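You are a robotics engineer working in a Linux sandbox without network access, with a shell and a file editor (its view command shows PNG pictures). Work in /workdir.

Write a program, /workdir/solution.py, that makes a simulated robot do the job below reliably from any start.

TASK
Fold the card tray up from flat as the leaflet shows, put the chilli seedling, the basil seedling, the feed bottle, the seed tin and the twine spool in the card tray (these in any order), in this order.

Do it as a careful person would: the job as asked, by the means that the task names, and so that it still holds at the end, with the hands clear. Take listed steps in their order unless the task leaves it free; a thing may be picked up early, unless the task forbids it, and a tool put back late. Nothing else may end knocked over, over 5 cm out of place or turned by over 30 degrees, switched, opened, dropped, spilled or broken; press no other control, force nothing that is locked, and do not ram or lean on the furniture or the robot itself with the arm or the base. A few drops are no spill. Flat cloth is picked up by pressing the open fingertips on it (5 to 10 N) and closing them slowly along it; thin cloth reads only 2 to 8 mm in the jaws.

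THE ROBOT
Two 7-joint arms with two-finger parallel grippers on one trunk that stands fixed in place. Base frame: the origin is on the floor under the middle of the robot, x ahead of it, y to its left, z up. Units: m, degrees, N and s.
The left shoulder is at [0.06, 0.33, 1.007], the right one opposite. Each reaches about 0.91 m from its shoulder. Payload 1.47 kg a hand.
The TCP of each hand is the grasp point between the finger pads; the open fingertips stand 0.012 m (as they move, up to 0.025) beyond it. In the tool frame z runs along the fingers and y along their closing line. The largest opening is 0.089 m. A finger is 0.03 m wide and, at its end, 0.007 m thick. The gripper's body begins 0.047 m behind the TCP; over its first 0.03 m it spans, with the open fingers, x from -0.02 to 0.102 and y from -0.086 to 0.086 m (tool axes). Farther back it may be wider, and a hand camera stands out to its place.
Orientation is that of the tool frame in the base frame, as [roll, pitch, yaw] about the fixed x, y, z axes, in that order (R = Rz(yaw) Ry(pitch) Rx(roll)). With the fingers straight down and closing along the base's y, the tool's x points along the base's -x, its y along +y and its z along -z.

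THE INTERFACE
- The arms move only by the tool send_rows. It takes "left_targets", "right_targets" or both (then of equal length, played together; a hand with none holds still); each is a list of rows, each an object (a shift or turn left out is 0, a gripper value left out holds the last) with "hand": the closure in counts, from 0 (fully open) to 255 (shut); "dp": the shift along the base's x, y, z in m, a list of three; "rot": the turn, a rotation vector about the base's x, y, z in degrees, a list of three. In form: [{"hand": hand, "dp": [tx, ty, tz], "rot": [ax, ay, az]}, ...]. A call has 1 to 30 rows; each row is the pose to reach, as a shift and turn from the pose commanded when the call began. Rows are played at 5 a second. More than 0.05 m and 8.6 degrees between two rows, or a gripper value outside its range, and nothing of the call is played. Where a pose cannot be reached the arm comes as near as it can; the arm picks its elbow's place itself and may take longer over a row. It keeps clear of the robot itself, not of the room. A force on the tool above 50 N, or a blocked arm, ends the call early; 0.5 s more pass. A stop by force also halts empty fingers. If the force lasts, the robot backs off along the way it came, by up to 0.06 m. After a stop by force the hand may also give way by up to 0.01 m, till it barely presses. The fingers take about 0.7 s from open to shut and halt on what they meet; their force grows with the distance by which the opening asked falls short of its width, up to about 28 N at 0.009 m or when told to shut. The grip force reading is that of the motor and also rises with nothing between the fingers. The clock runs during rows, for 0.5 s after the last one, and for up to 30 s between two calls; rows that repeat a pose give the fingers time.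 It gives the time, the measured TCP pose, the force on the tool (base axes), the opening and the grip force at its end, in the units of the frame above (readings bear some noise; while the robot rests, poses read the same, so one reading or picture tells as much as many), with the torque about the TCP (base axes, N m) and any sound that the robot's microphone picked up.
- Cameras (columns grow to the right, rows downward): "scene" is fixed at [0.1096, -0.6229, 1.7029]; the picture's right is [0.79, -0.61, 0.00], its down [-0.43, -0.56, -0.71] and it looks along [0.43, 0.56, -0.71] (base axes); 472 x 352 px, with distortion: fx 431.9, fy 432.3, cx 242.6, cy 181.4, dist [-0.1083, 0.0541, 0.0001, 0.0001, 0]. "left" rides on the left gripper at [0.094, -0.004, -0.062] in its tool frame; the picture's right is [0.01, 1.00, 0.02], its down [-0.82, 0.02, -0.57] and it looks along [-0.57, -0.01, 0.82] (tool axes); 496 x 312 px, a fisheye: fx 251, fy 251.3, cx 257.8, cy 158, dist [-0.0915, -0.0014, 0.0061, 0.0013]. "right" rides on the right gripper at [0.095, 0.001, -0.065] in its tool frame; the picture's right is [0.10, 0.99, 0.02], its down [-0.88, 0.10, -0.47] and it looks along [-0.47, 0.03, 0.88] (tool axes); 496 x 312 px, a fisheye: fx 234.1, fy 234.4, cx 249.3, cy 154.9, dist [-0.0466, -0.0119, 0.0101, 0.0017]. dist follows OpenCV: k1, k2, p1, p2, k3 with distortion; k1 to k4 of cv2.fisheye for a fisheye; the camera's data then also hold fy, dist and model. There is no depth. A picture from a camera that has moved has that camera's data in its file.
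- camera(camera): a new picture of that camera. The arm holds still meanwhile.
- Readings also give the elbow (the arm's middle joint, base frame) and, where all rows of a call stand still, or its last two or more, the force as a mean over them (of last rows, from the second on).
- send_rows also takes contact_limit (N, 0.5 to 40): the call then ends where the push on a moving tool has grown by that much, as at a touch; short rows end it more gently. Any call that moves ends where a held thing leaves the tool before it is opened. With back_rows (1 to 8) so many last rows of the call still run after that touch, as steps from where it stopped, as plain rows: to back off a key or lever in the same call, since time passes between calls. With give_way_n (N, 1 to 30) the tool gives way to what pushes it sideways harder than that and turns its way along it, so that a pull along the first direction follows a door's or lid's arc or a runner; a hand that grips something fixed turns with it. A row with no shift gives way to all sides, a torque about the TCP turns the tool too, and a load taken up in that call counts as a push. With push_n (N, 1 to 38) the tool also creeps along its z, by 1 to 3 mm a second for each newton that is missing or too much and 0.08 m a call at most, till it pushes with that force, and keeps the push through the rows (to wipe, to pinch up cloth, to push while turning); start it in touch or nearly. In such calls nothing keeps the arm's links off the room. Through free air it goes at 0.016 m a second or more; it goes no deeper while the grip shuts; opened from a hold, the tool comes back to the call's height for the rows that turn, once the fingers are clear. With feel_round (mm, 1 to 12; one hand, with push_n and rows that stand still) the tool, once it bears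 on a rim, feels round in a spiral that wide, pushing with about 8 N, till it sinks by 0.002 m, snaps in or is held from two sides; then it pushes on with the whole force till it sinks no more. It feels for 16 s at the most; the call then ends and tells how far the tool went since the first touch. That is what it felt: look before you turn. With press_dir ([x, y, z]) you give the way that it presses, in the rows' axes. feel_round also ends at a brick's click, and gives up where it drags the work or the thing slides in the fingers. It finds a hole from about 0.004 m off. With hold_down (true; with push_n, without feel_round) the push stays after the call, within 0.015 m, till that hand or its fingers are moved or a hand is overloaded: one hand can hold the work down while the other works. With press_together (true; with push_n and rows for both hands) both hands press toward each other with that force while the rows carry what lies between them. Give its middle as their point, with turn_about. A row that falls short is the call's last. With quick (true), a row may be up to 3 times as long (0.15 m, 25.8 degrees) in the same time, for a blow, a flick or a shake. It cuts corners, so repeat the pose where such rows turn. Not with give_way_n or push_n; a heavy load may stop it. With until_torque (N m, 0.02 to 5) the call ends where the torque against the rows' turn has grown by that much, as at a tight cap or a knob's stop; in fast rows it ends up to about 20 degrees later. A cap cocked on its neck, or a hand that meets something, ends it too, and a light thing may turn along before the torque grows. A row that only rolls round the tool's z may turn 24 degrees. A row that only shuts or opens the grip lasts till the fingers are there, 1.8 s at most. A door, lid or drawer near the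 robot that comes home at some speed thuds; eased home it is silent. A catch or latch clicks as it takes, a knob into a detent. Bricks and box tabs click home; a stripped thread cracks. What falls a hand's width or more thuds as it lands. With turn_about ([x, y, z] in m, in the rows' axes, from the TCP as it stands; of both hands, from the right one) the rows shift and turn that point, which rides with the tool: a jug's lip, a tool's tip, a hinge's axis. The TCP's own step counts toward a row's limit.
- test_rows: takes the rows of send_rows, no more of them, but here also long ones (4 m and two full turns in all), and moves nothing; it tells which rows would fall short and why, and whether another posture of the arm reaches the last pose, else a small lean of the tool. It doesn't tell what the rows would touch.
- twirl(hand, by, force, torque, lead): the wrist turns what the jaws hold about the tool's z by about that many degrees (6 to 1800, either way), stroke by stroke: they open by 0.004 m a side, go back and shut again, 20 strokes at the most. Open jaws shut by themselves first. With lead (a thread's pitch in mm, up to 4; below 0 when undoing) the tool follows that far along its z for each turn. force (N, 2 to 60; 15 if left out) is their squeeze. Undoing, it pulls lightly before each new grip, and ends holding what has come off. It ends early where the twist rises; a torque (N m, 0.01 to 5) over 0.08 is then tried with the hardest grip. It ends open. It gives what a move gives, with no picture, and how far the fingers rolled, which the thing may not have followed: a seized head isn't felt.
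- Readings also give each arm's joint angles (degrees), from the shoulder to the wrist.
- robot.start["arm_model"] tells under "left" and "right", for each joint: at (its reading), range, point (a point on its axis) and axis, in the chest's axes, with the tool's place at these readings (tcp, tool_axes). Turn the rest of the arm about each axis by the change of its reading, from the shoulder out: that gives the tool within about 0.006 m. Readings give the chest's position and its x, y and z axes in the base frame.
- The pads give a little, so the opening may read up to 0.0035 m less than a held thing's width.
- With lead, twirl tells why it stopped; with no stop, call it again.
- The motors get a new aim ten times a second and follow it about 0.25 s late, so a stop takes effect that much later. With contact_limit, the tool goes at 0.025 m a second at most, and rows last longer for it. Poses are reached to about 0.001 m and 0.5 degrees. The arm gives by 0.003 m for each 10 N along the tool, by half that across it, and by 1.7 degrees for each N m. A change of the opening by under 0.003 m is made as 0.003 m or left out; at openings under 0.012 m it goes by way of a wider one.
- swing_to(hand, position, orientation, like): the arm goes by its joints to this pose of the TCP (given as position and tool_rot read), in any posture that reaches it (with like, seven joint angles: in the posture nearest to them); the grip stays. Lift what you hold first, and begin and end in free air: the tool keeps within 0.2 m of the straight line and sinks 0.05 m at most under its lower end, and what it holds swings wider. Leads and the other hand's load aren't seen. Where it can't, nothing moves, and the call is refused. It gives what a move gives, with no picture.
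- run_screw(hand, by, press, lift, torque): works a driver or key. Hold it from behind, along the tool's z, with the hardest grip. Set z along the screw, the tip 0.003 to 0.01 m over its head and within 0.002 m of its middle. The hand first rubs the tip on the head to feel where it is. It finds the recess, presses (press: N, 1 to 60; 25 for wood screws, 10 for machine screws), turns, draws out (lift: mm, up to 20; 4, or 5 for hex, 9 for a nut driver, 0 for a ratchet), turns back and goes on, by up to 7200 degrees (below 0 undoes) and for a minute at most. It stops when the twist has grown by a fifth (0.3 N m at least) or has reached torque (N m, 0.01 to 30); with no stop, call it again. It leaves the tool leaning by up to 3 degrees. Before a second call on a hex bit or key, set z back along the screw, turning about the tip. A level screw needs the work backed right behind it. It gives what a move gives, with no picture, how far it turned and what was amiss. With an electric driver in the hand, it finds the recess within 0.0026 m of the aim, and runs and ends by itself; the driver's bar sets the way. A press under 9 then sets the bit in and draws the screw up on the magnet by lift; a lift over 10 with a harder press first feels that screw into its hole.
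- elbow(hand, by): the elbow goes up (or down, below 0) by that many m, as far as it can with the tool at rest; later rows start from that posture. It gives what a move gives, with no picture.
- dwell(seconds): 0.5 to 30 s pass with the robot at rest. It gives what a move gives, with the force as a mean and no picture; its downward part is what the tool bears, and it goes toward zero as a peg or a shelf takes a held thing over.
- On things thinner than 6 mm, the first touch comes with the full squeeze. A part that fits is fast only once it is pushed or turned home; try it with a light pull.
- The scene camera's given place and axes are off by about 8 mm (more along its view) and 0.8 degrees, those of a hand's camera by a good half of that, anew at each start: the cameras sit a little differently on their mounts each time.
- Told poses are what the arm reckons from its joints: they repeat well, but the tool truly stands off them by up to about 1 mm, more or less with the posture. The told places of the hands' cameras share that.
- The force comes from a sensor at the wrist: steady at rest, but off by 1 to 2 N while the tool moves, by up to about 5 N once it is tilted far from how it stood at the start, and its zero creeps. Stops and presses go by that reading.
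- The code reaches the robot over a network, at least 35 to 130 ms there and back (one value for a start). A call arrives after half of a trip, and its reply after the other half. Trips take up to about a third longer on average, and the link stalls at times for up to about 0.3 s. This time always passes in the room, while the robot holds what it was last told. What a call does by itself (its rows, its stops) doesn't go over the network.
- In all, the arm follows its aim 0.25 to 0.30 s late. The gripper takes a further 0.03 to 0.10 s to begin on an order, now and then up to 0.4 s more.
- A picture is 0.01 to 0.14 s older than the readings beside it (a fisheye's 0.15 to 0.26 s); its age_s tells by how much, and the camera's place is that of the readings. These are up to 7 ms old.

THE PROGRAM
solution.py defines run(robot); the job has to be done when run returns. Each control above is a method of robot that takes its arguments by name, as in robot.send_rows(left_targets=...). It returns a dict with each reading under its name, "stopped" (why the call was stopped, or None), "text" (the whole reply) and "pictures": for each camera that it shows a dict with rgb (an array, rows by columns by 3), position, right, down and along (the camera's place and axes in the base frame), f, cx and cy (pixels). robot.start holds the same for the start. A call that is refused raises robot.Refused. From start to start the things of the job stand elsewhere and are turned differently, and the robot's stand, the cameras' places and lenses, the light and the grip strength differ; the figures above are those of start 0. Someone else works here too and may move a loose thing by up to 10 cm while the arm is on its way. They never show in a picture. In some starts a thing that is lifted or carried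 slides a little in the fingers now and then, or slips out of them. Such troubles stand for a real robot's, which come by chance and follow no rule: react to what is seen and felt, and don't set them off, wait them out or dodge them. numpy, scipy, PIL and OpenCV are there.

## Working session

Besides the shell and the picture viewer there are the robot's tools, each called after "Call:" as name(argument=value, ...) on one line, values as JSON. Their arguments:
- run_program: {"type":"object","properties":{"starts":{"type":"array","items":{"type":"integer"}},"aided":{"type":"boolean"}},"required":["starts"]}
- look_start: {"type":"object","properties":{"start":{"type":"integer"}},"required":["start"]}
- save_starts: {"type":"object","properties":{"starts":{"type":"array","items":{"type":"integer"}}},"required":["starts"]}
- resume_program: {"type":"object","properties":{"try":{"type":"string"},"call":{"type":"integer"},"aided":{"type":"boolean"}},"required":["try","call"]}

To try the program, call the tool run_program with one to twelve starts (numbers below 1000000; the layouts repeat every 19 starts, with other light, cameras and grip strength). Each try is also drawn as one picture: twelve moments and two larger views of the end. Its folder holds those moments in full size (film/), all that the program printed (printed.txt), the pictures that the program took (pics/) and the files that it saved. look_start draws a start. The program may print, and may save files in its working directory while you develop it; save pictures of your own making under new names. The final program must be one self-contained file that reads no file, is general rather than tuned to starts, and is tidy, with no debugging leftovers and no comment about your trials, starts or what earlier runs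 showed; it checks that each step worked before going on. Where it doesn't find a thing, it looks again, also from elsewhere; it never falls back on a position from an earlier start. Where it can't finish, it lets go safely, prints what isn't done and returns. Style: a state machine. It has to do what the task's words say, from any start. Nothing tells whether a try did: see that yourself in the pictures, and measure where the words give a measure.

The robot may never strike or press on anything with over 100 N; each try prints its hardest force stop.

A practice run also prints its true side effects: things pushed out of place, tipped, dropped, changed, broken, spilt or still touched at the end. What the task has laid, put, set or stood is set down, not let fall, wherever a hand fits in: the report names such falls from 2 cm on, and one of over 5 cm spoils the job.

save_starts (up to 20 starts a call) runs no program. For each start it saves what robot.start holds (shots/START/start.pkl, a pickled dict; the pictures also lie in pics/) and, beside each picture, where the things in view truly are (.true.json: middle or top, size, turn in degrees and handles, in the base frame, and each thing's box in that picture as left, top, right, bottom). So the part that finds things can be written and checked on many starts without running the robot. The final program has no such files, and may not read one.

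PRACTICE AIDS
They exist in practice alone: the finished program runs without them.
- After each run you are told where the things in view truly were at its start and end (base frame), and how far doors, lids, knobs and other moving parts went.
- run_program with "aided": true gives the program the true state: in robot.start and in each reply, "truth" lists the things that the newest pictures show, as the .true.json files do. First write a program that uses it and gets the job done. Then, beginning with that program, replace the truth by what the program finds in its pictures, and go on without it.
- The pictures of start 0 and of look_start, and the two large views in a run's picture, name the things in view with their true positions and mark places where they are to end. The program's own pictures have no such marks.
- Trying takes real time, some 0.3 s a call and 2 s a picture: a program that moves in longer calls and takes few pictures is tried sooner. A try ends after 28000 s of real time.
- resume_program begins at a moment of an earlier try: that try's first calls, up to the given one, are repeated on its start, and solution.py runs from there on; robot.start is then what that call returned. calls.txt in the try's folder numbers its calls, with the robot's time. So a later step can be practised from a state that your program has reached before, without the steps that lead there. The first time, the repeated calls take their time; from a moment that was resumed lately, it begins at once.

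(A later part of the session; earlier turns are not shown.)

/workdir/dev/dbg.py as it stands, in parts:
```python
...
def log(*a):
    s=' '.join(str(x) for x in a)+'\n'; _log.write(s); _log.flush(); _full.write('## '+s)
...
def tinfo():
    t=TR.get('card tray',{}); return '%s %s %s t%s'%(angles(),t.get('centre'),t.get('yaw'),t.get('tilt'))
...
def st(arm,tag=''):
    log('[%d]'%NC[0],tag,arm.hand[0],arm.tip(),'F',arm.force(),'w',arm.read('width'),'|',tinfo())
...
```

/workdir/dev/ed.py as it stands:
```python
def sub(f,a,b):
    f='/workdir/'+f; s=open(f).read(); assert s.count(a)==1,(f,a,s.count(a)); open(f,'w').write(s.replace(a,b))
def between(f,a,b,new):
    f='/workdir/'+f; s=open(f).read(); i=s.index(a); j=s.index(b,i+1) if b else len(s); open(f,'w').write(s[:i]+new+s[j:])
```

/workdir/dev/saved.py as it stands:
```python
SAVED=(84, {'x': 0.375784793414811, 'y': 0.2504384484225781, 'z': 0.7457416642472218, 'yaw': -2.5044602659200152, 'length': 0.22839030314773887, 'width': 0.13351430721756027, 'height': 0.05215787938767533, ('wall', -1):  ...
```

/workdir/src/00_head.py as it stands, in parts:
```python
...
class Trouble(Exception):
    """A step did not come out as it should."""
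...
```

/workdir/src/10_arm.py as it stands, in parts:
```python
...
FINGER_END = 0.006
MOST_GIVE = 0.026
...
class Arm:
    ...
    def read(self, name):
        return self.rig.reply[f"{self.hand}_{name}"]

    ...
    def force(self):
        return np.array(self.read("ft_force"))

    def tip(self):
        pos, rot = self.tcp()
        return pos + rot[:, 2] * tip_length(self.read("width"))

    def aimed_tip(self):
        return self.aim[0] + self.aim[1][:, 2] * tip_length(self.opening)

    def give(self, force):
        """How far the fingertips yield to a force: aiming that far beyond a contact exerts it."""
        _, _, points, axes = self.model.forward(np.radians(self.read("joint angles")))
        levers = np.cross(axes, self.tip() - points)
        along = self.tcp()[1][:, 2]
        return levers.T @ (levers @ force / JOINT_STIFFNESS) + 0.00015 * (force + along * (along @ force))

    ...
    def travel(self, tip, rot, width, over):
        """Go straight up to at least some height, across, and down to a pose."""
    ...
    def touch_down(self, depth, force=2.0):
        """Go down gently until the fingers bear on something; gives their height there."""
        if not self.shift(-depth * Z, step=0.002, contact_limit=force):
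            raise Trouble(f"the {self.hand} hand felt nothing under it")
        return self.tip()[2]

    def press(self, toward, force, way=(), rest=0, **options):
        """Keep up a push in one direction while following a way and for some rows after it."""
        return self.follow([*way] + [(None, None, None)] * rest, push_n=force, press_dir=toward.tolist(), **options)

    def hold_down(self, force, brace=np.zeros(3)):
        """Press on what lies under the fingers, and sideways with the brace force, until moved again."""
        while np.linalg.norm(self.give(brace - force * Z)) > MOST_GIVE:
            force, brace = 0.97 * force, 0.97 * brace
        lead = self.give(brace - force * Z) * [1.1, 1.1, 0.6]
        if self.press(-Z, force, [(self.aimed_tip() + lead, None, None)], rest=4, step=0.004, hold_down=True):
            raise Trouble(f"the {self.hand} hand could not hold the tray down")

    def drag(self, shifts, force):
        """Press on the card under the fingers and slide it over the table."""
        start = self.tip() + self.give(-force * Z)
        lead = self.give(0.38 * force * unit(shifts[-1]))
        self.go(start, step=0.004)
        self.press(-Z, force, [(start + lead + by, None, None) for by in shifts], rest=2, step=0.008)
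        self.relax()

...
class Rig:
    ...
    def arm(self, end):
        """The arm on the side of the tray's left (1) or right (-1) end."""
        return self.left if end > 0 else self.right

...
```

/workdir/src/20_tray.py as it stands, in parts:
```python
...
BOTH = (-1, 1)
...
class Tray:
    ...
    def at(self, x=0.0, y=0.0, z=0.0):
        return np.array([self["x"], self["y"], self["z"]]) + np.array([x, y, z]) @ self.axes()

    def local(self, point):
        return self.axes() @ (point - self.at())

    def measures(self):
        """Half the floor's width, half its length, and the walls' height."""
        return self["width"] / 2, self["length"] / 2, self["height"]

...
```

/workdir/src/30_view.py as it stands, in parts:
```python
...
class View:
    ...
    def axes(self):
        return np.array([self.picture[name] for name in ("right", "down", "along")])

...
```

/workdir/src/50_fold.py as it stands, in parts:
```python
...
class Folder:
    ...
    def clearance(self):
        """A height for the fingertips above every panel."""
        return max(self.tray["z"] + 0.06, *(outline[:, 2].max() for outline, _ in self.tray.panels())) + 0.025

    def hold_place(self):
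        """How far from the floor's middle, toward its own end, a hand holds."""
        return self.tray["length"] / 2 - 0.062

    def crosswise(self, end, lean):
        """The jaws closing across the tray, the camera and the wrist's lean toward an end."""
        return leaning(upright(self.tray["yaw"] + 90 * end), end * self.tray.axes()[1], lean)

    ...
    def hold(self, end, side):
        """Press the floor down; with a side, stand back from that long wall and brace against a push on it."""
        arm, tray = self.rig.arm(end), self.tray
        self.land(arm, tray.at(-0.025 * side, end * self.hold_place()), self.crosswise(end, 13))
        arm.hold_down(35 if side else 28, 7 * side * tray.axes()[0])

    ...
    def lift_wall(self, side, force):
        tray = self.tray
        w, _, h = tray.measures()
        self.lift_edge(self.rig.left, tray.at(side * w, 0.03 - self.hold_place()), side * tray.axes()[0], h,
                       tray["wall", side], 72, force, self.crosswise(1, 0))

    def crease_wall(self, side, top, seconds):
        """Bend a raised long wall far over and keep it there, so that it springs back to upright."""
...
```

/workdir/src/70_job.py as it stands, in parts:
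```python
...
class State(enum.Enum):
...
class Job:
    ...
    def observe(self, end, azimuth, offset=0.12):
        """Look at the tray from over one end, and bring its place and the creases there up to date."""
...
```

```bash
cd /workdir && for s in 0 3; do dev/lg 033_start$s 150; echo; done
```

```text
[0] 10s find_blank() e-2.9,0.6,0.6 s1.00
[5] 61s measure() e0.2,-0.1,0.1 LWh [0.2322 0.1292 0.0551] [0.232, 0.129] mat [0.4653 0.1761 0.7401] -14 s1.00
[33] 75s find_things(None,) tin0.81 tle0.75 ool0.59 ing0.57 ing0.46
[42] 102s slide((0.14,0.28),) e0.6,-1.1,-0.0 at [0.6276 0.1899] -25 s1.00
[52] 143s swivel() e0.1,-1.2,-0.4 at [0.6161 0.1948] -18 s1.00
[67] 161s hold(-1,-1,(0.14,0.28)) e0.5,-0.3,-0.4 s1.00
[74] 177s lift_wall(-1,) e0.4,0.0,-0.2 s1.00
[83] 193s lift_wall(-1,) e0.7,-0.1,-0.2 s1.00
[92] 232s swivel() e1.0,-0.7,0.1 at [0.616  0.1963] -17 s1.00
[108] 250s hold(-1,-1,(0.14,0.28)) e-0.9,0.3,-0.2 s1.00
[115] 267s lift_wall(-1,) e-1.0,0.1,-0.2 s0.99
[124] 283s lift_wall(-1,) e-0.7,0.1,-0.1 s1.00
[133] 300s lift_wall(-1,) e0.4,0.2,-0.2 s1.00
[142] 316s lift_wall(-1,) e-0.9,-0.3,-0.4 s1.00
[151] 355s swivel() e0.5,-0.5,-0.3 at [0.6265 0.1935] -17 s1.00
[167] 374s hold(-1,-1,(0.14,0.28)) e-0.2,0.5,-0.6 s1.00
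Gave up while lifting a long wall.
Not done: the tray is not fully folded.
Not done: 1 x seed tin not seen standing in the tray.
Not done: 1 x feed bottle not seen standing in the tray.
Not done: 2 x seedling not seen standing in the tray.
Not done: 1 x twine spool not seen standing in the tray.

[0] 13s find_blank() e-4.8,0.9,-0.1 s1.00
[5] 61s measure() e-1.0,-0.7,0.1 LWh [0.224  0.1317 0.0529] [0.223, 0.131] mat [0.264  0.1473 0.746 ] 0 s1.00
[33] 76s find_things(None,) tin0.95 tle0.78 ool0.64 ing0.54 ing0.54
[42] 101s slide((0.14,0.28),) e-1.3,-0.7,0.2 at [0.4607 0.2063] -44 lwt=88(0) liw=92(-0) s1.00
[52] 138s swivel() e-1.0,0.1,0.2 at [0.452  0.2131] -39 s1.00
  [75] left ['stopped in row 8 (right hand): the force on the tool passed its limit at 50 N (the readings are from after the stop)
[67] 172s swivel() e-1.2,-0.3,0.4 at [0.4468 0.2177] -36 low=10(0) s1.00
[79] 208s swivel() e-1.2,-0.5,0.4 at [0.4368 0.2235] -31 low=0 lwt=6(0) liw=0 s1.00
[94] 222s slide((0.14,0.28),) e-0.8,-1.2,0.6 at [0.4532 0.2178] -30 lwt=0 s1.00
[102] 259s swivel() e-1.3,-0.3,0.5 at [0.4267 0.2287] -12 s1.00
[117] 294s swivel() e-1.0,-0.8,0.1 at [0.415  0.2312] -5 s1.00
[132] 308s slide((0.14,0.28),) e-0.4,-1.2,0.2 at [0.4326 0.2238] -5 s1.00
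[140] 326s hold(-1,-1,(0.14,0.28)) e-0.4,-1.0,0.1 s1.00
[147] 358s lift_wall(-1,) e-0.2,-0.3,0.3 fw=27 s0.99
[164] 381s crease_wall(-1,) e0.5,-0.6,0.3 fw=81 rfe=-35(-42) lfe=-40 s0.87
[172] 398s hold(-1,1,(0.14,0.28)) e-0.3,-1.6,0.1 s0.97
[179] 430s lift_wall(1,) e-0.2,-1.4,0.5 bw=30(37) s0.98
[196] 451s crease_wall(1,) e-1.3,-1.4,0.4 bw=81 rbe=-35 lbe=-35 s0.89
[204] 468s hold(-1,0,(0.14,0.28)) e-1.6,-1.7,0.3 s0.93
[212] 483s fold_ear(-1,1) e-0.4,0.3,0.4 lfe=95 lbe=-40 s0.99
[219] 498s fold_ear(1,1) e-1.3,0.5,0.3 lbe=95 s0.98
[226] 521s hold(1,0,(0.14,0.28)) e-1.7,-0.4,0.6 rfe=-40 rbe=-40 s0.95
[235] 537s fold_ear(-1,-1) e-2.1,-1.4,1.1 fw=78 rfe=100 s0.96
[242] 553s fold_ear(1,-1) e-0.8,-1.8,0.8 rbe=95 s0.92
[249] 579s slide((0.14,0.355),) e-1.3,-0.7,-0.1 at [0.4377 0.2993] -6 s0.93
[261] 599s hold(1,0,(0.14,0.355)) e-1.2,-1.6,-0.1 s0.91
[268] 612s square_wall(-1,-1) e-0.7,-1.1,-0.3 fw=93 s0.96
[274] 628s square_wall(1,-1) e-1.2,-0.7,-0.1 bw=90 s0.98
[280] 658s lift_flap(-1,) e-1.0,-0.5,-0.3 rwt=11 s0.94
[297] 673s raise_end(-1,) e-1.1,-0.2,0.7 row=40(86) rwt=16 s0.88
  [308] right ['stopped in row 16 (right hand): the held thing left the tool
[304] 692s roll_end(-1,) e-1.1,-0.2,0.7 row=90 rwt=88(80) riw=92(99) rfe=100(90) s0.88
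  [312] right ['heard: click, click', "stopped in row 8 (right hand): the force on the tool changed by as much as was asked
[310] 702s lock_end(-1,) e-1.2,-0.1,0.5 rwt=88 riw=92 s0.87
[318] 727s slide((0.14,0.28),) e-0.8,-1.4,0.9 at [0.4382 0.2226] -6 s0.92
[329] 749s hold(-1,0,(0.14,0.28)) e-0.6,1.4,0.4 lfe=100(94) s0.96
[337] 783s lift_flap(1,) e0.5,-0.3,-0.1 lwt=16 lfe=95 s0.98
[354] 798s raise_end(1,) e0.3,-2.1,-0.1 low=40(86) s0.89
[361] 818s roll_end(1,) e0.3,-2.1,-0.1 low=90 lwt=88(77) liw=92(102) s0.89
  [369] left ['heard: click, click', "stopped in row 8 (left hand): the force on the tool changed by as much as was asked
[367] 827s lock_end(1,) e0.1,-0.7,0.2 lwt=88 liw=92 s0.95
[375] 853s slide((0.1,0.195),) e-0.0,-0.2,0.5 at [0.406  0.1378] -6 s0.99
[386] 869s find_things(0,) tin0.95 tle0.77 ool0.69 ing0.55 ing0.52
[396] 891s pick(0,) twine spool w0.0380 16.5N
[406] 904s put(0,) 
[411] 937s find_things(1,) tin0.95 tle0.78 ool0.70 ing0.60 ing0.50
[429] 960s pick(1,) seedling w0.0327 4.8N
[440] 973s put(1,) 
[445] 1008s find_things(2,) tin0.94 tle0.77 ool0.67 ing0.51 ing0.45
[463] 1030s pick(2,) seed tin w0.0399 19.1N
[473] 1043s put(2,) 
[478] 1076s find_things(3,) tin0.97 ool0.78 tle0.77 ing0.56 ing0.46
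[496] 1090s pick(3,) 
While picking a thing up: the fingers met something on their way down to the seedling
[502] 1127s find_things(3,) tin0.97 tle0.79 ool0.69 ing0.52 ing0.44
[520] 1149s pick(3,) seedling w0.0346 2.9N
[530] 1149s put(3,) 
While putting a thing in the tray: there is no room in the tray for the seedling
[530] 1149s put(3,) 
While putting a thing in the tray: there is no room in the tray for the seedling
[530] 1149s put(3,) 
While putting a thing in the tray: there is no room in the tray for the seedling
[530] 1149s put(3,) 
While putting a thing in the tray: there is no room in the tray for the seedling
[530] 1149s put(3,) 
While putting a thing in the tray: there is no room in the tray for the seedling
[530] 1149s put(3,) 
While putting a thing in the tray: there is no room in the tray for the seedling
Gave up while putting a thing in the tray.
Not done: 1 x feed bottle not seen standing in the tray.
Not done: 1 x seedling not seen standing in the tray.
```

```bash
cd /workdir && dev/fl 033_start0 44 92 | cut -c1-170; echo; dev/fl 033_start3 56 76 | cut -c1-170
```

```text
44 left t=89.0 p[0.6747 0.2113 0.7702] F[0.2, 0.2, 0.3] w0.0 g21.1 |  [0.674, 0.212, 0.742] -115.0 t0 
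45 left t=92.8 p[0.6739 0.2119 0.7429] F[0.4, 0.2, 0.1] w0.0 g21.7 |  [0.674, 0.212, 0.742] -115.0 t0 ["stopped in row 16 (left hand): touch
46 left t=94.1 p[0.674  0.2119 0.7427] F[-0.1, 0.1, 9.9] w0.0 g21.9 |  [0.674, 0.212, 0.742] -115.0 t0 
47 left t=96.8 p[0.6199 0.1882 0.7426] F[4.0, 2.5, 12.3] w0.0 g21.9 |  [0.627, 0.191, 0.742] -115.0 t0 
48 left t=97.8 p[0.6199 0.1882 0.7428] F[-0.6, 1.0, 3.3] w0.0 g22.3 |  [0.627, 0.191, 0.742] -115.0 t0 
49 left t=98.8 p[0.6198 0.1882 0.7428] F[0.1, 0.8, 2.2] w0.0 g22.0 |  [0.627, 0.191, 0.742] -115.0 t0 
50 left t=101.3 p[0.6362 0.1913 0.9194] F[0.3, 0.1, -0.5] w0.0889 g0.0 |  [0.627, 0.191, 0.742] -115.0 t0 
51 dwell right t=102.4 p[ 0.4199 -0.2212  0.9397] F[0.0, 0.1, 0.1] w0.0889 g0.0 |  [0.627, 0.191, 0.742] -115.0 t0 
53 left t=107.4 p[0.4205 0.48   0.9398] F[0.2, 0.1, -0.3] w0.0889 g0.0 |  [0.627, 0.191, 0.742] -115.0 t0 
54 right t=111.7 p[0.6043 0.1394 0.7695] F[-0.4, -0.3, 0.1] w0.0 g22.2 |  [0.627, 0.191, 0.742] -115.0 t0 
55 right t=114.9 p[0.6048 0.1392 0.7472] F[0.0, 0.0, 1.0] w0.0 g21.9 |  [0.627, 0.191, 0.742] -115.0 t0 ["stopped in row 13 (right hand): touch
56 right t=116.8 p[0.6048 0.1392 0.747 ] F[-0.3, -0.4, 10.1] w0.0 g22.3 |  [0.627, 0.191, 0.742] -115.0 t0 
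57 left t=120.7 p[0.7085 0.3629 0.7697] F[0.3, 0.2, -0.2] w0.0 g22.6 |  [0.627, 0.191, 0.742] -115.0 t0 
58 left t=124.5 p[0.7085 0.3624 0.7428] F[0.3, 0.1, 0.0] w0.0 g22.4 |  [0.627, 0.191, 0.742] -115.0 t0 ["stopped in row 16 (left hand): touch
59 left t=125.9 p[0.7087 0.3624 0.7426] F[-0.4, 0.6, 11.6] w0.0 g21.7 |  [0.627, 0.191, 0.742] -115.0 t0 
60 left t=129.4 p[0.6641 0.3779 0.743 ] F[7.6, -3.0, 15.0] w0.0 g21.9 |  [0.615, 0.195, 0.742] -108.0 t0 
61 left t=130.7 p[0.6645 0.3782 0.7428] F[-2.2, -0.3, 4.6] w0.0 g21.9 |  [0.615, 0.195, 0.742] -108.0 t0 
62 right t=131.7 p[0.6024 0.1411 0.7472] F[0.1, 0.0, 2.8] w0.0 g22.1 |  [0.615, 0.195, 0.742] -108.0 t0 
63 right t=136.2 p[ 0.4198 -0.2199  0.9398] F[0.0, -0.1, 0.5] w0.0 g22.6 |  [0.616, 0.195, 0.742] -108.0 t0 
64 left t=137.1 p[0.6655 0.3782 0.743 ] F[-1.7, -0.1, 4.0] w0.0 g22.1 |  [0.616, 0.196, 0.742] -108.0 t0 
65 left t=141.5 p[0.6289 0.1952 0.9167] F[0.6, 0.1, -0.3] w0.0889 g0.0 |  [0.616, 0.196, 0.742] -108.0 t0 
66 dwell right t=142.7 p[ 0.4197 -0.2197  0.9397] F[-0.3, 0.1, 0.1] w0.0 g22.9 |  [0.616, 0.196, 0.742] -108.0 t0 
68 left t=147.1 p[0.4204 0.4802 0.9405] F[0.6, -0.3, -0.2] w0.0889 g0.0 |  [0.616, 0.196, 0.742] -108.0 t0 
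69 right t=151.2 p[0.6229 0.1366 0.7711] F[-0.5, -0.1, -0.1] w0.0 g22.3 |  [0.616, 0.196, 0.742] -108.0 t0 
70 right t=154.7 p[0.6232 0.136  0.746 ] F[-0.3, 0.0, 0.5] w0.0 g21.4 |  [0.616, 0.196, 0.742] -108.0 t0 ["stopped in row 15 (right hand): touch
71 right t=157.1 p[0.6233 0.136  0.7457] F[3.7, -1.4, 25.2] w0.0 g22.0 |  [0.616, 0.196, 0.742] -108.0 t0 
72 left t=160.0 p[0.6571 0.3197 0.9195] F[0.1, 0.3, -0.5] w0.0889 g0.0 |  [0.616, 0.196, 0.742] -108.0 t0 
73 dwell right t=161.1 p[0.6232 0.136  0.7457] F[3.7, -1.6, 25.3] w0.0 g21.9 |  [0.616, 0.196, 0.742] -108.0 t0 
75 left t=165.0 p[0.4846 0.2134 0.7468] F[0.6, 0.0, -0.2] w0.0 g22.8 |  [0.616, 0.196, 0.742] -108.0 t0 
76 left t=166.8 p[0.4841 0.2137 0.74  ] F[-0.2, 0.2, -0.3] w0.0 g22.1 |  [0.616, 0.196, 0.742] -108.0 t0 ["stopped in row 6 (left hand): touch
77 left t=168.9 p[0.4896 0.2122 0.7399] F[-8.4, 1.8, 7.7] w0.0 g22.5 |  [0.616, 0.196, 0.742] -108.0 t0 
78 left t=170.8 p[0.4903 0.212  0.74  ] F[-13.7, 4.3, 7.7] w0.0 g22.6 |  [0.616, 0.196, 0.742] -108.0 t0 
79 left t=172.7 p[0.5025 0.2078 0.7602] F[0.3, 0.4, -0.4] w0.0 g23.2 |  [0.618, 0.195, 0.742] -109.0 t0 
80 left t=173.7 p[0.5029 0.2081 0.801 ] F[0.1, 0.4, -0.4] w0.0 g22.4 |  [0.618, 0.195, 0.742] -109.0 t0 
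81 left t=176.2 p[0.6573 0.3211 0.9199] F[0.2, 0.3, 0.2] w0.0889 g0.1 |  [0.618, 0.195, 0.742] -109.0 t0 
82 dwell right t=177.3 p[0.6236 0.1357 0.7457] F[4.1, -1.7, 25.2] w0.0 g21.7 |  [0.618, 0.195, 0.742] -109.0 t0 
84 left t=181.3 p[0.4869 0.2149 0.7455] F[0.7, 0.3, -0.3] w0.0 g21.4 |  [0.618, 0.195, 0.742] -109.0 t0 
85 left t=182.9 p[0.4867 0.2152 0.74  ] F[0.2, 0.2, -0.3] w0.0 g20.7 |  [0.618, 0.195, 0.742] -109.0 t0 ["stopped in row 5 (left hand): touch
86 left t=185.0 p[0.4918 0.2136 0.7398] F[-8.4, 3.6, 7.9] w0.0 g20.9 |  [0.618, 0.195, 0.742] -109.0 t0 
87 left t=186.8 p[0.4923 0.2134 0.74  ] F[-15.2, 4.5, 8.6] w0.0 g20.9 |  [0.618, 0.195, 0.742] -109.0 t0 
88 left t=188.7 p[0.506  0.2088 0.7606] F[0.0, -0.1, -0.2] w0.0 g20.3 |  [0.62, 0.195, 0.742] -110.0 t0 
89 left t=189.8 p[0.5048 0.2086 0.8011] F[0.6, 0.2, -0.3] w0.0 g20.6 |  [0.62, 0.195, 0.742] -110.0 t0 
90 left t=192.3 p[0.6614 0.3206 0.9197] F[0.3, 0.2, -0.2] w0.0889 g0.1 |  [0.62, 0.195, 0.742] -110.0 t0 
91 dwell right t=193.4 p[0.6239 0.1352 0.7458] F[3.6, -3.3, 25.6] w0.0 g21.7 |  [0.62, 0.195, 0.742] -110.0 t0 

56 right t=114.1 p[0.4263 0.1698 0.7533] F[-0.8, -0.6, 9.1] w0.0 g21.9 |  [0.462, 0.207, 0.748] -134.0 t0 
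57 left t=117.1 p[0.5139 0.2609 0.7772] F[0.1, -0.2, 0.1] w0.0 g22.2 |  [0.462, 0.207, 0.748] -134.0 t0 
58 left t=120.8 p[0.5135 0.2613 0.7489] F[0.4, 0.5, 0.0] w0.0 g22.0 |  [0.462, 0.207, 0.748] -134.0 t0 ["stopped in row 16 (left hand): touch
59 left t=122.0 p[0.5137 0.2613 0.7485] F[-0.7, -0.5, 12.5] w0.0 g22.2 |  [0.462, 0.207, 0.748] -134.0 t0 
60 left t=126.7 p[0.4209 0.2974 0.7486] F[8.3, 0.3, 14.7] w0.0 g22.1 |  [0.452, 0.213, 0.748] -129.0 t0 
61 left t=127.7 p[0.4202 0.2973 0.7487] F[-2.9, 0.4, 6.0] w0.0 g22.2 |  [0.452, 0.213, 0.748] -129.0 t0 
62 right t=128.4 p[0.4239 0.1719 0.7536] F[-0.8, -1.0, 2.4] w0.0 g21.8 |  [0.453, 0.213, 0.748] -129.0 t0 
63 right t=133.4 p[ 0.4195 -0.219   0.9443] F[-0.2, 0.4, 0.1] w0.0 g22.9 |  [0.453, 0.213, 0.748] -129.0 t0 
64 left t=134.2 p[0.4216 0.2972 0.7488] F[-1.0, 0.2, 3.1] w0.0 g22.5 |  [0.453, 0.213, 0.748] -129.0 t0 
65 left t=137.4 p[0.4381 0.2248 0.9246] F[0.1, -0.2, -0.1] w0.0889 g0.2 |  [0.453, 0.213, 0.748] -129.0 t0 
66 dwell right t=138.5 p[ 0.4196 -0.219   0.9443] F[-0.2, 0.4, -0.1] w0.0 g22.7 |  [0.453, 0.213, 0.748] -129.0 t0 
68 left t=142.3 p[0.4198 0.4796 0.9462] F[0.4, -0.2, 0.1] w0.0889 g0.0 |  [0.453, 0.213, 0.748] -129.0 t0 
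69 right t=147.1 p[0.421  0.1742 0.7766] F[-0.2, 0.4, 0.0] w0.0 g22.5 |  [0.453, 0.213, 0.748] -129.0 t0 
70 right t=150.4 p[0.4213 0.1737 0.7537] F[-0.3, 0.7, 0.2] w0.0 g21.5 |  [0.453, 0.214, 0.748] -129.0 t0 ["stopped in row 14 (right hand): touch
71 right t=152.2 p[0.4213 0.1737 0.7533] F[-0.5, 0.5, 9.7] w0.0 g22.1 |  [0.453, 0.214, 0.748] -129.0 t0 
72 left t=155.2 p[0.4996 0.2729 0.7765] F[0.2, -0.2, 0.3] w0.0 g20.0 |  [0.453, 0.214, 0.748] -129.0 t0 
73 left t=158.9 p[0.4997 0.2721 0.7488] F[0.3, 0.2, 0.3] w0.0 g21.7 |  [0.453, 0.214, 0.748] -129.0 t0 ["stopped in row 16 (left hand): touch
74 left t=160.2 p[0.4999 0.2723 0.7484] F[0.0, -1.0, 13.3] w0.0 g21.8 |  [0.453, 0.214, 0.748] -129.0 t0 
75 left t=162.2 p[0.4693 0.2902 0.749 ] F[0.0, -0.5, 1.0] w0.0 g20.1 |  [0.448, 0.218, 0.748] -126.0 t0 ['stopped in row 8 (right hand): the force on the tool passed its 
76 right t=167.2 p[ 0.4209 -0.2155  0.9523] F[-0.3, 0.2, 0.2] w0.0 g22.7 |  [0.448, 0.218, 0.748] -126.0 t0 
```

```bash
cd /workdir && dev/fl 033_start3 148 162 | cut -c1-130; grep -l "lift_wall\|fw=" runs/*_start0/log.txt | tr '\n' ' '; dev/sv 033_start0 74; cat > dev/x1.py <<'EOF'
def trial(j):
    t,F,g=j.tray,j.folder,j.rig; arm=g.left; w,l,h=t.measures(); side=-1
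    hinge=t.at(side*w,0.03-F.hold_place()); out=side*t.axes()[0]; force=14
    beside=hinge+out*(h+FINGER_END+0.005)
    arm.travel(beside+0.006*Z,F.crosswise(1,0),0,F.clearance())
    arm.touch_down(0.02); arm.press(-Z,4,[(None,None,None)]*2+[(arm.aimed_tip()-0.009*out,None,None)],step=0.002)
    arm.press(-out,force,[(arm.aimed_tip()+arm.give((arm.force()@out-force)*out),None,None)],rest=4,step=0.003)
    for i in range(16):
        arm.press(-out,force,[(arm.aimed_tip()+0.001*Z,None,None)],rest=1)
        log(t.local(arm.tip()),t.axes()@arm.force(),arm.read('tool_rot'),t.axes()@g.right.force(),TR['card tray front wall']['now'],TR['card tray']['centre'])
EOF
dev/mk dev/saved.py dev/j.py dev/x1.py
```

```text
148 left t=329.7 p[0.3021 0.216  0.751 ] F[0.3, -0.1, -0.2] w0.0 g20.2 |  [0.434, 0.225, 0.748] -95.0 t0 
149 left t=331.4 p[0.3021 0.2159 0.7459] F[0.3, -0.1, -0.1] w0.0 g20.7 |  [0.433, 0.225, 0.748] -95.0 t0 ["stopped in row 5 (left 
150 left t=333.4 p[0.3075 0.2152 0.7458] F[-8.6, 0.1, 7.4] w0.0 g20.3 |  [0.433, 0.225, 0.748] -95.0 t0 
151 left t=335.2 p[0.3084 0.2153 0.7459] F[-14.3, -1.0, 9.1] w0.0 g20.5 |  [0.434, 0.225, 0.748] -95.0 t0 
152 left t=337.0 p[0.313  0.217  0.7609] F[-12.5, 3.3, -2.1] w0.0 g20.3 | fw=16 [0.436, 0.225, 0.748] -96.0 t0 
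153 left t=338.8 p[0.3209 0.2138 0.7563] F[0.3, -0.3, -0.1] w0.0 g20.9 |  [0.436, 0.225, 0.748] -96.0 t0 
154 left t=341.4 p[0.3024 0.2151 0.7529] F[0.5, -0.3, 0.3] w0.0 g20.7 |  [0.436, 0.225, 0.748] -96.0 t0 
155 left t=343.2 p[0.3019 0.2146 0.7458] F[0.8, -0.7, 0.0] w0.0 g20.7 |  [0.436, 0.225, 0.748] -96.0 t0 ["stopped in row 6 (left h
156 left t=345.1 p[0.3093 0.2143 0.7458] F[-5.7, -0.1, 5.3] w0.0 g20.4 |  [0.436, 0.225, 0.748] -96.0 t0 
157 left t=347.0 p[0.3101 0.2146 0.7459] F[-13.3, 0.7, 7.3] w0.0 g20.3 |  [0.436, 0.225, 0.748] -96.0 t0 
158 left t=348.8 p[0.3142 0.2157 0.7616] F[-11.8, 1.8, -2.5] w0.0 g20.8 | fw=18 [0.437, 0.225, 0.748] -97.0 t0 
159 left t=350.6 p[0.327  0.2142 0.7826] F[-10.7, 3.1, 3.3] w0.0 g20.3 | fw=44 [0.438, 0.225, 0.748] -97.0 t0 
160 left t=352.5 p[0.3529 0.2105 0.7972] F[0.5, -0.5, -0.3] w0.0 g20.8 | fw=31 [0.438, 0.225, 0.748] -97.0 t0 
161 left t=354.3 p[0.3278 0.2125 0.8275] F[0.7, 0.0, -0.2] w0.0 g20.4 | fw=31 [0.438, 0.225, 0.748] -97.0 t0 
162 left t=357.4 p[0.4435 0.3546 0.9263] F[0.3, -0.3, 0.1] w0.0889 g0.1 | fw=31 [0.438, 0.225, 0.748] -97.0 t0 
runs/030_start0/log.txt runs/033_start0/log.txt ('lift_wall', (-1,))
```

Call:
resume_program(try="033_start0", call=74, aided=true)

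```text
start 0: the program ran to its end; ended at 187 s after 20 calls; force stops 0; side effects: order tray is still touched; order tray front is still touched; picture: runs/034_start0/film.png
truly, at the start (base frame, m): card tray middle [0.674, 0.212, 0.742], turned -115.0 degrees; chilli seedling middle [0.533, -0.104, 0.788], turned -71.0 degrees; card tray inside top [0.677, 0.211, 0.743], turned -115.0 degrees; basil seedling middle [0.546, -0.194, 0.788], turned -173.0 degrees; feed bottle middle [0.67, -0.109, 0.787], turned 93.0 degrees; seed tin middle [0.594, -0.126, 0.768], turned -28.0 degrees; twine spool middle [0.62, -0.201, 0.774], turned 152.0 degrees; card tray right front ear middle [0.532, 0.122, 0.742], turned to 0.0 degrees (shut 90.0, open 0.0); card tray front wall middle [0.59, 0.251, 0.742], turned to 0.0 degrees (shut 90.0, open 0.0); card tray right outer wall middle [0.614, 0.081, 0.742], turned to 0.0 degrees (shut 90.0, open 0.0); card tray right wall top middle [0.601, 0.053, 0.742], turned to 0.0 degrees (shut 90.0, open 0.0); card tray right inner wall middle [0.588, 0.026, 0.742], turned to 0.0 degrees (shut 90.0, open 0.0); card tray right back ear middle [0.697, 0.046, 0.742], turned to 0.0 degrees (shut 90.0, open 0.0); seed cloth middle [0.708, -0.396, 0.765], its own corners [[0.617, -0.353, 0.754], [0.682, -0.398, 0.741], [0.794, -0.435, 0.741], [0.711, -0.355, 0.779]], 14% lying open; card tray left front ear middle [0.651, 0.379, 0.742], turned to 0.0 degrees (shut 90.0, open 0.0); card tray back wall middle [0.758, 0.174, 0.742], turned to 0.0 degrees (shut 90.0, open 0.0)
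truly, at the end (base frame, m): card tray middle [0.621, 0.194, 0.742], turned -110.0 degrees; chilli seedling middle [0.533, -0.104, 0.788], turned -71.0 degrees; card tray inside top [0.625, 0.193, 0.743], turned -110.0 degrees; basil seedling middle [0.546, -0.194, 0.788], turned -173.0 degrees; feed bottle middle [0.67, -0.109, 0.787], turned 93.0 degrees; seed tin middle [0.594, -0.126, 0.768], turned -28.0 degrees; twine spool middle [0.62, -0.201, 0.774], turned 152.0 degrees; card tray front wall middle [0.535, 0.225, 0.747], turned to 10.9 degrees (shut 90.0, open 0.0); card tray right outer wall middle [0.573, 0.058, 0.742], turned to 0.0 degrees (shut 90.0, open 0.0); card tray back wall middle [0.708, 0.163, 0.742], turned to 0.0 degrees (shut 90.0, open 0.0); card tray right back ear middle [0.659, 0.03, 0.742], turned to 0.0 degrees (shut 90.0, open 0.0); card tray right wall top middle [0.562, 0.029, 0.742], turned to -0.0 degrees (shut 90.0, open 0.0); card tray right front ear middle [0.488, 0.091, 0.747], turned to 0.0 degrees (shut 90.0, open 0.0); card tray right inner wall middle [0.552, 0.001, 0.742], turned to -0.0 degrees (shut 90.0, open 0.0); card tray left front ear middle [0.584, 0.358, 0.747], turned to 0.0 degrees (shut 90.0, open 0.0); card tray left outer wall middle [0.67, 0.33, 0.742], turned to 0.1 degrees (shut 90.0, open 0.0)
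truly, parts that move: card tray right front ear turns from 90 (shut) to 0 (open) degrees: 0 at the start, 0 to 0 on the way, 0 at the end; card tray front wall turns from 90 (shut) to 0 (open) degrees: 0 at the start, 0 to 10.9 on the way, 10.9 at the end; card tray right outer wall turns from 90 (shut) to 0 (open) degrees: 0 at the start, 0 to 0.1 on the way, 0 at the end; card tray right wall top turns from 90 (shut) to 0 (open) degrees: 0 at the start, 0 to 0 on the way, -0 at the end; card tray right inner wall turns from 90 (shut) to 0 (open) degrees: 0 at the start, 0 to 0 on the way, -0 at the end; card tray right back ear turns from 90 (shut) to 0 (open) degrees: 0 at the start, 0 to 0 on the way, 0 at the end; card tray left front ear turns from 90 (shut) to 0 (open) degrees: 0 at the start, 0 to 0 on the way, 0 at the end; card tray back wall turns from 90 (shut) to 0 (open) degrees: 0 at the start, 0 to 0 on the way, 0 at the end
```

```bash
cd /workdir && dev/lg $(basename $(dev/L)) 170
```

```text
[-0.1247 -0.0238 -0.0002] [-12.7446  -0.6516   5.8   ] [-178.8, 0.0, 71.3] [ 4.617   0.0587 25.    ] -0.0 [0.616, 0.196, 0.742]
[-0.1247 -0.0237 -0.0002] [-13.3134  -0.2083   4.3   ] [-178.7, 0.0, 71.3] [ 4.5855  0.1536 24.9   ] -0.0 [0.616, 0.196, 0.742]
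[-0.1247 -0.0236 -0.0002] [-12.4278  -0.0195   2.2   ] [-178.6, 0.0, 71.3] [ 4.5221  0.0272 25.    ] -0.0 [0.616, 0.196, 0.742]
[-0.1231 -0.0231  0.0002] [-11.1613   1.5604  -0.2   ] [-178.7, -0.1, 71.4] [ 4.3304 -1.9332 25.5   ] 0.3 [0.618, 0.195, 0.742]
[-0.1227 -0.0228  0.0009] [-13.2166   1.7206   0.1   ] [-178.6, -0.1, 71.4] [ 4.362  -2.0281 25.2   ] 1.0 [0.618, 0.195, 0.742]
[-0.1226 -0.0228  0.0014] [-12.7737   1.9731  -0.9   ] [-178.5, -0.1, 71.4] [ 4.4569 -1.9966 25.4   ] 1.4 [0.619, 0.195, 0.742]
[-0.1221 -0.0226  0.0015] [-13.4055   2.6062  -0.5   ] [-178.4, -0.1, 71.4] [ 4.6785 -1.7122 25.2   ] 1.7 [0.619, 0.195, 0.742]
[-0.1219 -0.0225  0.0026] [-13.4055   2.6062  -1.    ] [-178.4, -0.1, 71.4] [ 4.7734 -1.6807 25.3   ] 2.7 [0.619, 0.195, 0.742]
[-0.122  -0.0223  0.0038] [-13.3106   2.6377  -0.8   ] [-178.4, -0.1, 71.4] [ 4.8368 -1.5542 25.2   ] 3.8 [0.619, 0.195, 0.742]
[-0.1217 -0.0221  0.0045] [-13.4055   2.6062  -0.9   ] [-178.4, -0.2, 71.4] [ 4.8683 -1.6491 25.1   ] 4.8 [0.619, 0.195, 0.742]
[-0.1216 -0.022   0.0056] [-13.2157   2.6692  -1.2   ] [-178.4, -0.2, 71.4] [ 4.9632 -1.6176 25.1   ] 5.7 [0.619, 0.195, 0.742]
[-0.1199 -0.0216  0.0069] [-12.3928   3.3641  -1.    ] [-178.5, -0.2, 71.5] [ 5.532  -2.0609 25.2   ] 6.9 [0.621, 0.194, 0.742]
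[-0.1198 -0.0217  0.0077] [-12.9307   3.0801  -1.    ] [-178.4, -0.2, 71.5] [ 5.6905 -1.5867 24.8   ] 7.9 [0.621, 0.194, 0.742]
[-0.1192 -0.0212  0.0086] [-13.0259   2.7323  -1.3   ] [-178.5, -0.3, 71.5] [ 5.6587 -1.808  25.    ] 8.7 [0.621, 0.194, 0.742]
[-0.119  -0.0215  0.0094] [-14.3214   3.7771  -1.1   ] [-178.4, -0.3, 71.6] [ 5.817  -1.6501 25.1   ] 9.6 [0.621, 0.194, 0.742]
[-0.1188 -0.0213  0.0107] [-14.2262   4.1249  -1.7   ] [-178.4, -0.3, 71.6] [ 5.9434 -1.7134 25.    ] 10.9 [0.621, 0.194, 0.742]
```

```bash
cd /workdir && dev/fl 033_start3 143 146 | cut -c1-130;  dev/fl 033_start3 163 171 | cut -c1-150; dev/fl 033_start3 176 194 | cut -c1-150; dev/fl 030_start3 85 102 | cut -c1-130
```

```text
143 right t=319.8 p[0.4536 0.1719 0.7525] F[-0.6, 0.5, 0.4] w0.0 g22.4 |  [0.434, 0.225, 0.748] -95.0 t0 ["stopped in row 14 (righ
144 right t=322.2 p[0.4533 0.1717 0.7522] F[3.2, -2.1, 28.6] w0.0 g22.3 |  [0.434, 0.225, 0.748] -95.0 t0 
145 left t=324.7 p[0.4428 0.3562 0.9253] F[0.4, -0.1, 0.3] w0.0889 g0.0 |  [0.434, 0.225, 0.748] -95.0 t0 
146 dwell right t=325.7 p[0.4533 0.1718 0.7522] F[3.2, -2.1, 28.7] w0.0 g22.4 |  [0.434, 0.225, 0.748] -95.0 t0 
163 dwell right t=358.4 p[0.4544 0.172  0.7522] F[4.5, -0.7, 28.8] w0.0 g22.3 | fw=31 [0.438, 0.225, 0.748] -97.0 t0 
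165 left t=362.3 p[0.3074 0.2941 0.7556] F[0.1, -0.6, 0.0] w0.0 g22.6 | fw=31 [0.438, 0.225, 0.748] -97.0 t0 
166 left t=367.1 p[0.408  0.2823 0.7685] F[-14.0, 2.1, 18.7] w0.0 g22.5 | fw=147 lfe=-28 rfe=-28 [0.438, 0.225, 0.748] -97.0 t0 
167 left t=367.9 p[0.4112 0.2819 0.7629] F[-11.8, 4.1, 14.9] w0.0 g22.5 | fw=157 lfe=-64 rfe=-64 [0.438, 0.225, 0.748] -97.0 t0 
168 dwell right t=373.4 p[0.4545 0.172  0.7522] F[4.0, -0.7, 28.5] w0.0 g21.9 | fw=160 lfe=-76 rfe=-76 [0.438, 0.225, 0.748] -97.0 t0 
169 left t=376.8 p[0.3394 0.2902 0.7859] F[0.1, -0.2, 0.2] w0.0 g22.7 | fw=83 lfe=-42 rfe=-42 [0.438, 0.225, 0.748] -97.0 t0 
170 left t=379.6 p[0.452  0.355  0.9264] F[0.0, -0.2, 0.0] w0.0889 g0.0 | fw=83 lfe=-42 rfe=-42 [0.438, 0.225, 0.748] -97.0 t0 
171 dwell right t=380.7 p[0.4544 0.1719 0.7522] F[3.2, -1.1, 29.2] w0.0 g21.9 | fw=83 lfe=-42 rfe=-42 [0.438, 0.225, 0.748] -97.0 t0 
176 right t=394.9 p[0.4077 0.178  0.7519] F[-7.6, -0.6, 33.2] w0.0 g21.9 | fw=83 lfe=-42 rfe=-42 [0.438, 0.226, 0.748] -97.0 t0 
177 left t=396.7 p[0.4529 0.3545 0.9264] F[0.4, -0.4, 0.2] w0.0889 g0.1 | fw=83 lfe=-42 rfe=-42 [0.438, 0.226, 0.748] -97.0 t0 
178 dwell right t=397.8 p[0.4077 0.1781 0.7519] F[-7.6, -0.6, 33.0] w0.0 g22.2 | fw=83 lfe=-42 rfe=-42 [0.438, 0.226, 0.748] -97.0 t0 
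180 left t=401.8 p[0.5646 0.1875 0.7525] F[0.4, -0.5, 0.5] w0.0 g22.5 | fw=83 lfe=-42 rfe=-42 [0.438, 0.226, 0.748] -97.0 t0 
181 left t=403.4 p[0.5645 0.1875 0.7462] F[0.3, -0.3, 0.1] w0.0 g21.8 | fw=83 lfe=-42 rfe=-42 [0.438, 0.226, 0.748] -97.0 t0 ["stopped in row 5 (left 
182 left t=405.4 p[0.5589 0.1882 0.7458] F[3.5, -0.1, 2.5] w0.0 g22.2 | fw=83 lfe=-42 rfe=-42 [0.438, 0.226, 0.748] -97.0 t0 
183 left t=407.4 p[0.5576 0.1886 0.7463] F[14.1, -2.1, 1.5] w0.0 g21.7 | fw=83 lfe=-42 rfe=-42 [0.438, 0.226, 0.748] -97.0 t0 
184 left t=409.2 p[0.5545 0.1893 0.7627] F[13.6, -1.7, -1.6] w0.0 g21.8 | bw=19 fw=83 lfe=-42 rfe=-42 [0.438, 0.226, 0.748] -97.0 t0 
185 left t=411.0 p[0.5575 0.1893 0.753 ] F[9.3, -1.0, 1.2] w0.0 g21.8 | bw=8 fw=83 lfe=-42 rfe=-42 [0.438, 0.226, 0.748] -97.0 t0 
186 left t=413.0 p[0.563  0.1893 0.7518] F[-0.4, -0.3, 0.4] w0.0 g22.2 | bw=5 fw=83 lfe=-42 rfe=-42 [0.438, 0.226, 0.748] -97.0 t0 
187 left t=414.6 p[0.5628 0.1891 0.7458] F[0.5, -0.3, 0.0] w0.0 g21.8 | bw=5 fw=83 lfe=-42 rfe=-42 [0.438, 0.226, 0.748] -97.0 t0 ["stopped in row 5 (
188 left t=416.6 p[0.5595 0.1898 0.746 ] F[6.6, -0.8, 0.8] w0.0 g22.4 | bw=5 fw=83 lfe=-42 rfe=-42 [0.438, 0.226, 0.748] -97.0 t0 
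189 left t=418.4 p[0.5594 0.1899 0.7463] F[13.6, -1.7, 1.7] w0.0 g21.1 | bw=5 fw=83 lfe=-42 rfe=-42 [0.438, 0.226, 0.748] -97.0 t0 
190 left t=420.2 p[0.5538 0.1909 0.7635] F[11.9, -2.2, -1.1] w0.0 g21.5 | bw=24 fw=83 lfe=-42 rfe=-42 [0.437, 0.226, 0.748] -97.0 t0 
191 left t=422.1 p[0.5409 0.1927 0.7819] F[8.6, -0.5, 1.9] w0.0 g21.5 | bw=49 fw=83 lfe=-42 rfe=-42 [0.437, 0.226, 0.748] -97.0 t0 
192 left t=423.8 p[0.5193 0.1953 0.7938] F[5.3, -0.3, 2.6] w0.0 g21.7 | bw=76 fw=83 lfe=-42 rfe=-42 [0.437, 0.226, 0.748] -97.0 t0 
193 left t=425.4 p[0.5389 0.1921 0.8207] F[-0.2, -0.3, 0.1] w0.0 g21.5 | bw=37 fw=83 lfe=-42 rfe=-42 [0.437, 0.226, 0.748] -97.0 t0 
194 left t=428.4 p[0.4528 0.3553 0.9263] F[0.1, -0.6, 0.0] w0.0889 g0.0 | bw=37 fw=83 lfe=-42 rfe=-42 [0.437, 0.226, 0.748] -97.0 t0 
85 right t=149.8 p[0.4408 0.1926 0.7521] F[4.5, -1.3, 35.5] w0.0 g22.6 |  [0.42, 0.245, 0.748] -95.0 t0 
86 left t=151.2 p[0.4292 0.3549 0.9273] F[0.6, -0.2, 0.1] w0.0889 g0.1 |  [0.42, 0.245, 0.748] -95.0 t0 
87 dwell right t=152.3 p[0.4407 0.1926 0.7521] F[4.4, -1.2, 35.5] w0.0 g21.7 |  [0.42, 0.245, 0.748] -95.0 t0 
89 left t=155.8 p[0.2893 0.2348 0.7528] F[0.4, 0.1, -0.3] w0.0 g22.0 |  [0.42, 0.245, 0.748] -95.0 t0 
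90 left t=157.5 p[0.2897 0.2347 0.7461] F[0.2, -0.1, 0.2] w0.0 g22.1 |  [0.42, 0.245, 0.748] -95.0 t0 ["stopped in row 6 (left han
91 left t=159.5 p[0.2946 0.2348 0.7458] F[-8.7, -1.4, 5.3] w0.0 g22.1 |  [0.42, 0.245, 0.748] -95.0 t0 
92 left t=161.3 p[0.2951 0.2348 0.746 ] F[-14.0, 0.7, 6.5] w0.0 g22.2 |  [0.42, 0.245, 0.748] -95.0 t0 
93 left t=163.1 p[0.2987 0.2357 0.7611] F[-12.1, 2.8, -2.3] w0.0 g22.2 | fw=16 [0.421, 0.245, 0.748] -95.0 t0 
94 left t=164.9 p[0.297  0.2359 0.753 ] F[-11.0, 2.9, 0.2] w0.0 g22.1 | fw=8 [0.421, 0.245, 0.748] -95.0 t0 
95 left t=167.1 p[0.2906 0.2352 0.7521] F[0.4, 0.0, -0.1] w0.0 g22.2 | fw=3 [0.421, 0.245, 0.748] -95.0 t0 
96 left t=168.8 p[0.2896 0.2351 0.7461] F[0.4, -0.3, 0.1] w0.0 g22.2 | fw=3 [0.421, 0.245, 0.748] -95.0 t0 ["stopped in row 6 (lef
97 left t=170.8 p[0.2952 0.2347 0.7457] F[-8.4, -0.6, 7.1] w0.0 g21.8 | fw=3 [0.421, 0.245, 0.748] -95.0 t0 
98 left t=172.6 p[0.2955 0.2349 0.7461] F[-14.9, -1.9, 6.4] w0.0 g22.6 | fw=3 [0.421, 0.245, 0.748] -96.0 t0 
99 left t=174.4 p[0.3002 0.2351 0.7618] F[-13.0, 0.2, -1.8] w0.0 g21.8 | fw=21 [0.422, 0.246, 0.748] -96.0 t0 
100 left t=176.2 p[0.3142 0.2341 0.7827] F[-7.5, 1.8, 0.9] w0.0 g21.9 | fw=50 [0.422, 0.246, 0.748] -96.0 t0 
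101 left t=178.0 p[0.3364 0.2315 0.7946] F[-4.2, 1.5, -2.2] w0.0 g22.8 | fw=78 [0.422, 0.246, 0.748] -96.0 t0 
102 left t=179.6 p[0.3144 0.2327 0.8265] F[0.1, 0.6, -0.2] w0.0 g22.6 | fw=37 [0.422, 0.246, 0.748] -96.0 t0 
```

```bash
cd /workdir && grep "^84 " runs/030_start0/full.txt | cut -c1-600; cd dev && python3 - <<'EOF'
from ed import *
f='src/10_arm.py'
between(f,"    def hold_down(","    def drag",'''    def hold_down(self, force, brace=np.zeros(3)):
        """Press on what lies under the fingers until moved again, and sideways with the brace's share of that force."""
        force = min(force, MOST_GIVE / np.linalg.norm(self.give(brace - Z)))
        for share in (0.8, 1, 1):
            lead = self.give(share * force * (brace - Z) + self.force())
            if self.press(-Z, share * force, [(self.aimed_tip() + lead * [1, 1, 0.6], None, None)],
                          rest=3, step=0.004, hold_down=True):
                raise Trouble(f"the {self.hand} hand could not hold the tray down")
            if np.linalg.norm(force * (brace - Z) + self.force()) < 1.5:
                break

''')
f='src/50_fold.py'
sub(f,"7 * side * tray.axes()[0]","0.3 * side * tray.axes()[0]")
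sub(f,"0.03 - self.hold_place()","0.02 - self.hold_place()")
EOF
cd ..; dev/sv 033_start0 67; cat > dev/x1.py <<'EOF'
def trial(j):
    t,F,g=j.tray,j.folder,j.rig
    for side in BOTH:
        j.hold(-1,side,0); st(g.right)
        for N in (9,11,13):
            F.lift_wall(side,N); j.observe(1,90); log(N,tinfo())
            if t['wall',side]>20: break
        j.visits[State.CREASE_WALL,side]=1; j.crease_wall(side)
EOF
dev/mk dev/saved.py dev/j.py dev/x1.py
```

```text
84 send_rows right t=150.9 p[0.6206 0.1584 0.7468] F[0.1, -0.1, 0.7] w0.0 g22.0 q[ 38  58   3  65   6  43 141] |  [0.611, 0.218, 0.742] -105.0 t0 ['stopped in row 11 (right hand): the arm was blocked; the commanded pose is now the measured one']
('hold', (-1, -1, (0.14, 0.28)))
```

Call:
resume_program(try="033_start0", call=67, aided=true)

```text
start 0: the program ran to its end; ended at 352 s after 102 calls; force stops 0; side effects: order tray is still touched; picture: runs/035_start0/film.png
truly, at the start (base frame, m): card tray middle [0.674, 0.212, 0.742], turned -115.0 degrees; chilli seedling middle [0.533, -0.104, 0.788], turned -71.0 degrees; card tray inside top [0.677, 0.211, 0.743], turned -115.0 degrees; basil seedling middle [0.546, -0.194, 0.788], turned -173.0 degrees; feed bottle middle [0.67, -0.109, 0.787], turned 93.0 degrees; seed tin middle [0.594, -0.126, 0.768], turned -28.0 degrees; twine spool middle [0.62, -0.201, 0.774], turned 152.0 degrees; card tray right front ear middle [0.532, 0.122, 0.742], turned to 0.0 degrees (shut 90.0, open 0.0); card tray front wall middle [0.59, 0.251, 0.742], turned to 0.0 degrees (shut 90.0, open 0.0); card tray right outer wall middle [0.614, 0.081, 0.742], turned to 0.0 degrees (shut 90.0, open 0.0); card tray right wall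 top middle [0.601, 0.053, 0.742], turned to 0.0 degrees (shut 90.0, open 0.0); card tray right inner wall middle [0.588, 0.026, 0.742], turned to 0.0 degrees (shut 90.0, open 0.0); card tray right back ear middle [0.697, 0.046, 0.742], turned to 0.0 degrees (shut 90.0, open 0.0); seed cloth middle [0.708, -0.396, 0.765], its own corners [[0.617, -0.353, 0.754], [0.682, -0.398, 0.741], [0.794, -0.435, 0.741], [0.711, -0.355, 0.779]], 14% lying open; card tray left front ear middle [0.651, 0.379, 0.742], turned to 0.0 degrees (shut 90.0, open 0.0); card tray back wall middle [0.758, 0.174, 0.742], turned to 0.0 degrees (shut 90.0, open 0.0)
truly, at the end (base frame, m): card tray middle [0.621, 0.196, 0.742], turned -110.0 degrees; chilli seedling middle [0.533, -0.104, 0.788], turned -71.0 degrees; card tray inside top [0.624, 0.195, 0.743], turned -110.0 degrees; basil seedling middle [0.546, -0.194, 0.788], turned -173.0 degrees; feed bottle middle [0.67, -0.109, 0.787], turned 93.0 degrees; seed tin middle [0.594, -0.126, 0.768], turned -28.0 degrees; twine spool middle [0.62, -0.201, 0.774], turned 152.0 degrees; card tray front wall middle [0.561, 0.218, 0.77], turned to 92.3 degrees (shut 90.0, open 0.0); card tray right outer wall middle [0.572, 0.061, 0.742], turned to 0.2 degrees (shut 90.0, open 0.0); card tray right front ear middle [0.498, 0.097, 0.769], turned to -37.8 degrees (shut 90.0, open 0.0); card tray back wall middle [0.685, 0.173, 0.769], turned to 81.6 degrees (shut 90.0, open 0.0); card tray right wall top middle [0.561, 0.032, 0.742], turned to -0.0 degrees (shut 90.0, open 0.0); card tray right back ear middle [0.654, 0.039, 0.766], turned to -35.5 degrees (shut 90.0, open 0.0); card tray right inner wall middle [0.551, 0.003, 0.742], turned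 to -0.0 degrees (shut 90.0, open 0.0); card tray left front ear middle [0.591, 0.351, 0.769], turned to -37.8 degrees (shut 90.0, open 0.0); card tray left back ear middle [0.747, 0.295, 0.766], turned to -35.5 degrees (shut 90.0, open 0.0)
truly, parts that move: card tray right front ear turns from 90 (shut) to 0 (open) degrees: 0 at the start, -70.1 to 0 on the way, -37.8 at the end; card tray front wall turns from 90 (shut) to 0 (open) degrees: 0 at the start, 0 to 158.4 on the way, 92.3 at the end; card tray right outer wall turns from 90 (shut) to 0 (open) degrees: 0 at the start, 0 to 0.8 on the way, 0.2 at the end; card tray right wall top turns from 90 (shut) to 0 (open) degrees: 0 at the start, 0 to 0 on the way, -0 at the end; card tray right inner wall turns from 90 (shut) to 0 (open) degrees: 0 at the start, 0 to 0 on the way, -0 at the end; card tray right back ear turns from 90 (shut) to 0 (open) degrees: 0 at the start, -69.1 to 0 on the way, -35.5 at the end; card tray left front ear turns from 90 (shut) to 0 (open) degrees: 0 at the start, -70.1 to 0 on the way, -37.8 at the end; card tray back wall turns from 90 (shut) to 0 (open) degrees: 0 at the start, 0 to 158.2 on the way, 81.6 at the end
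```

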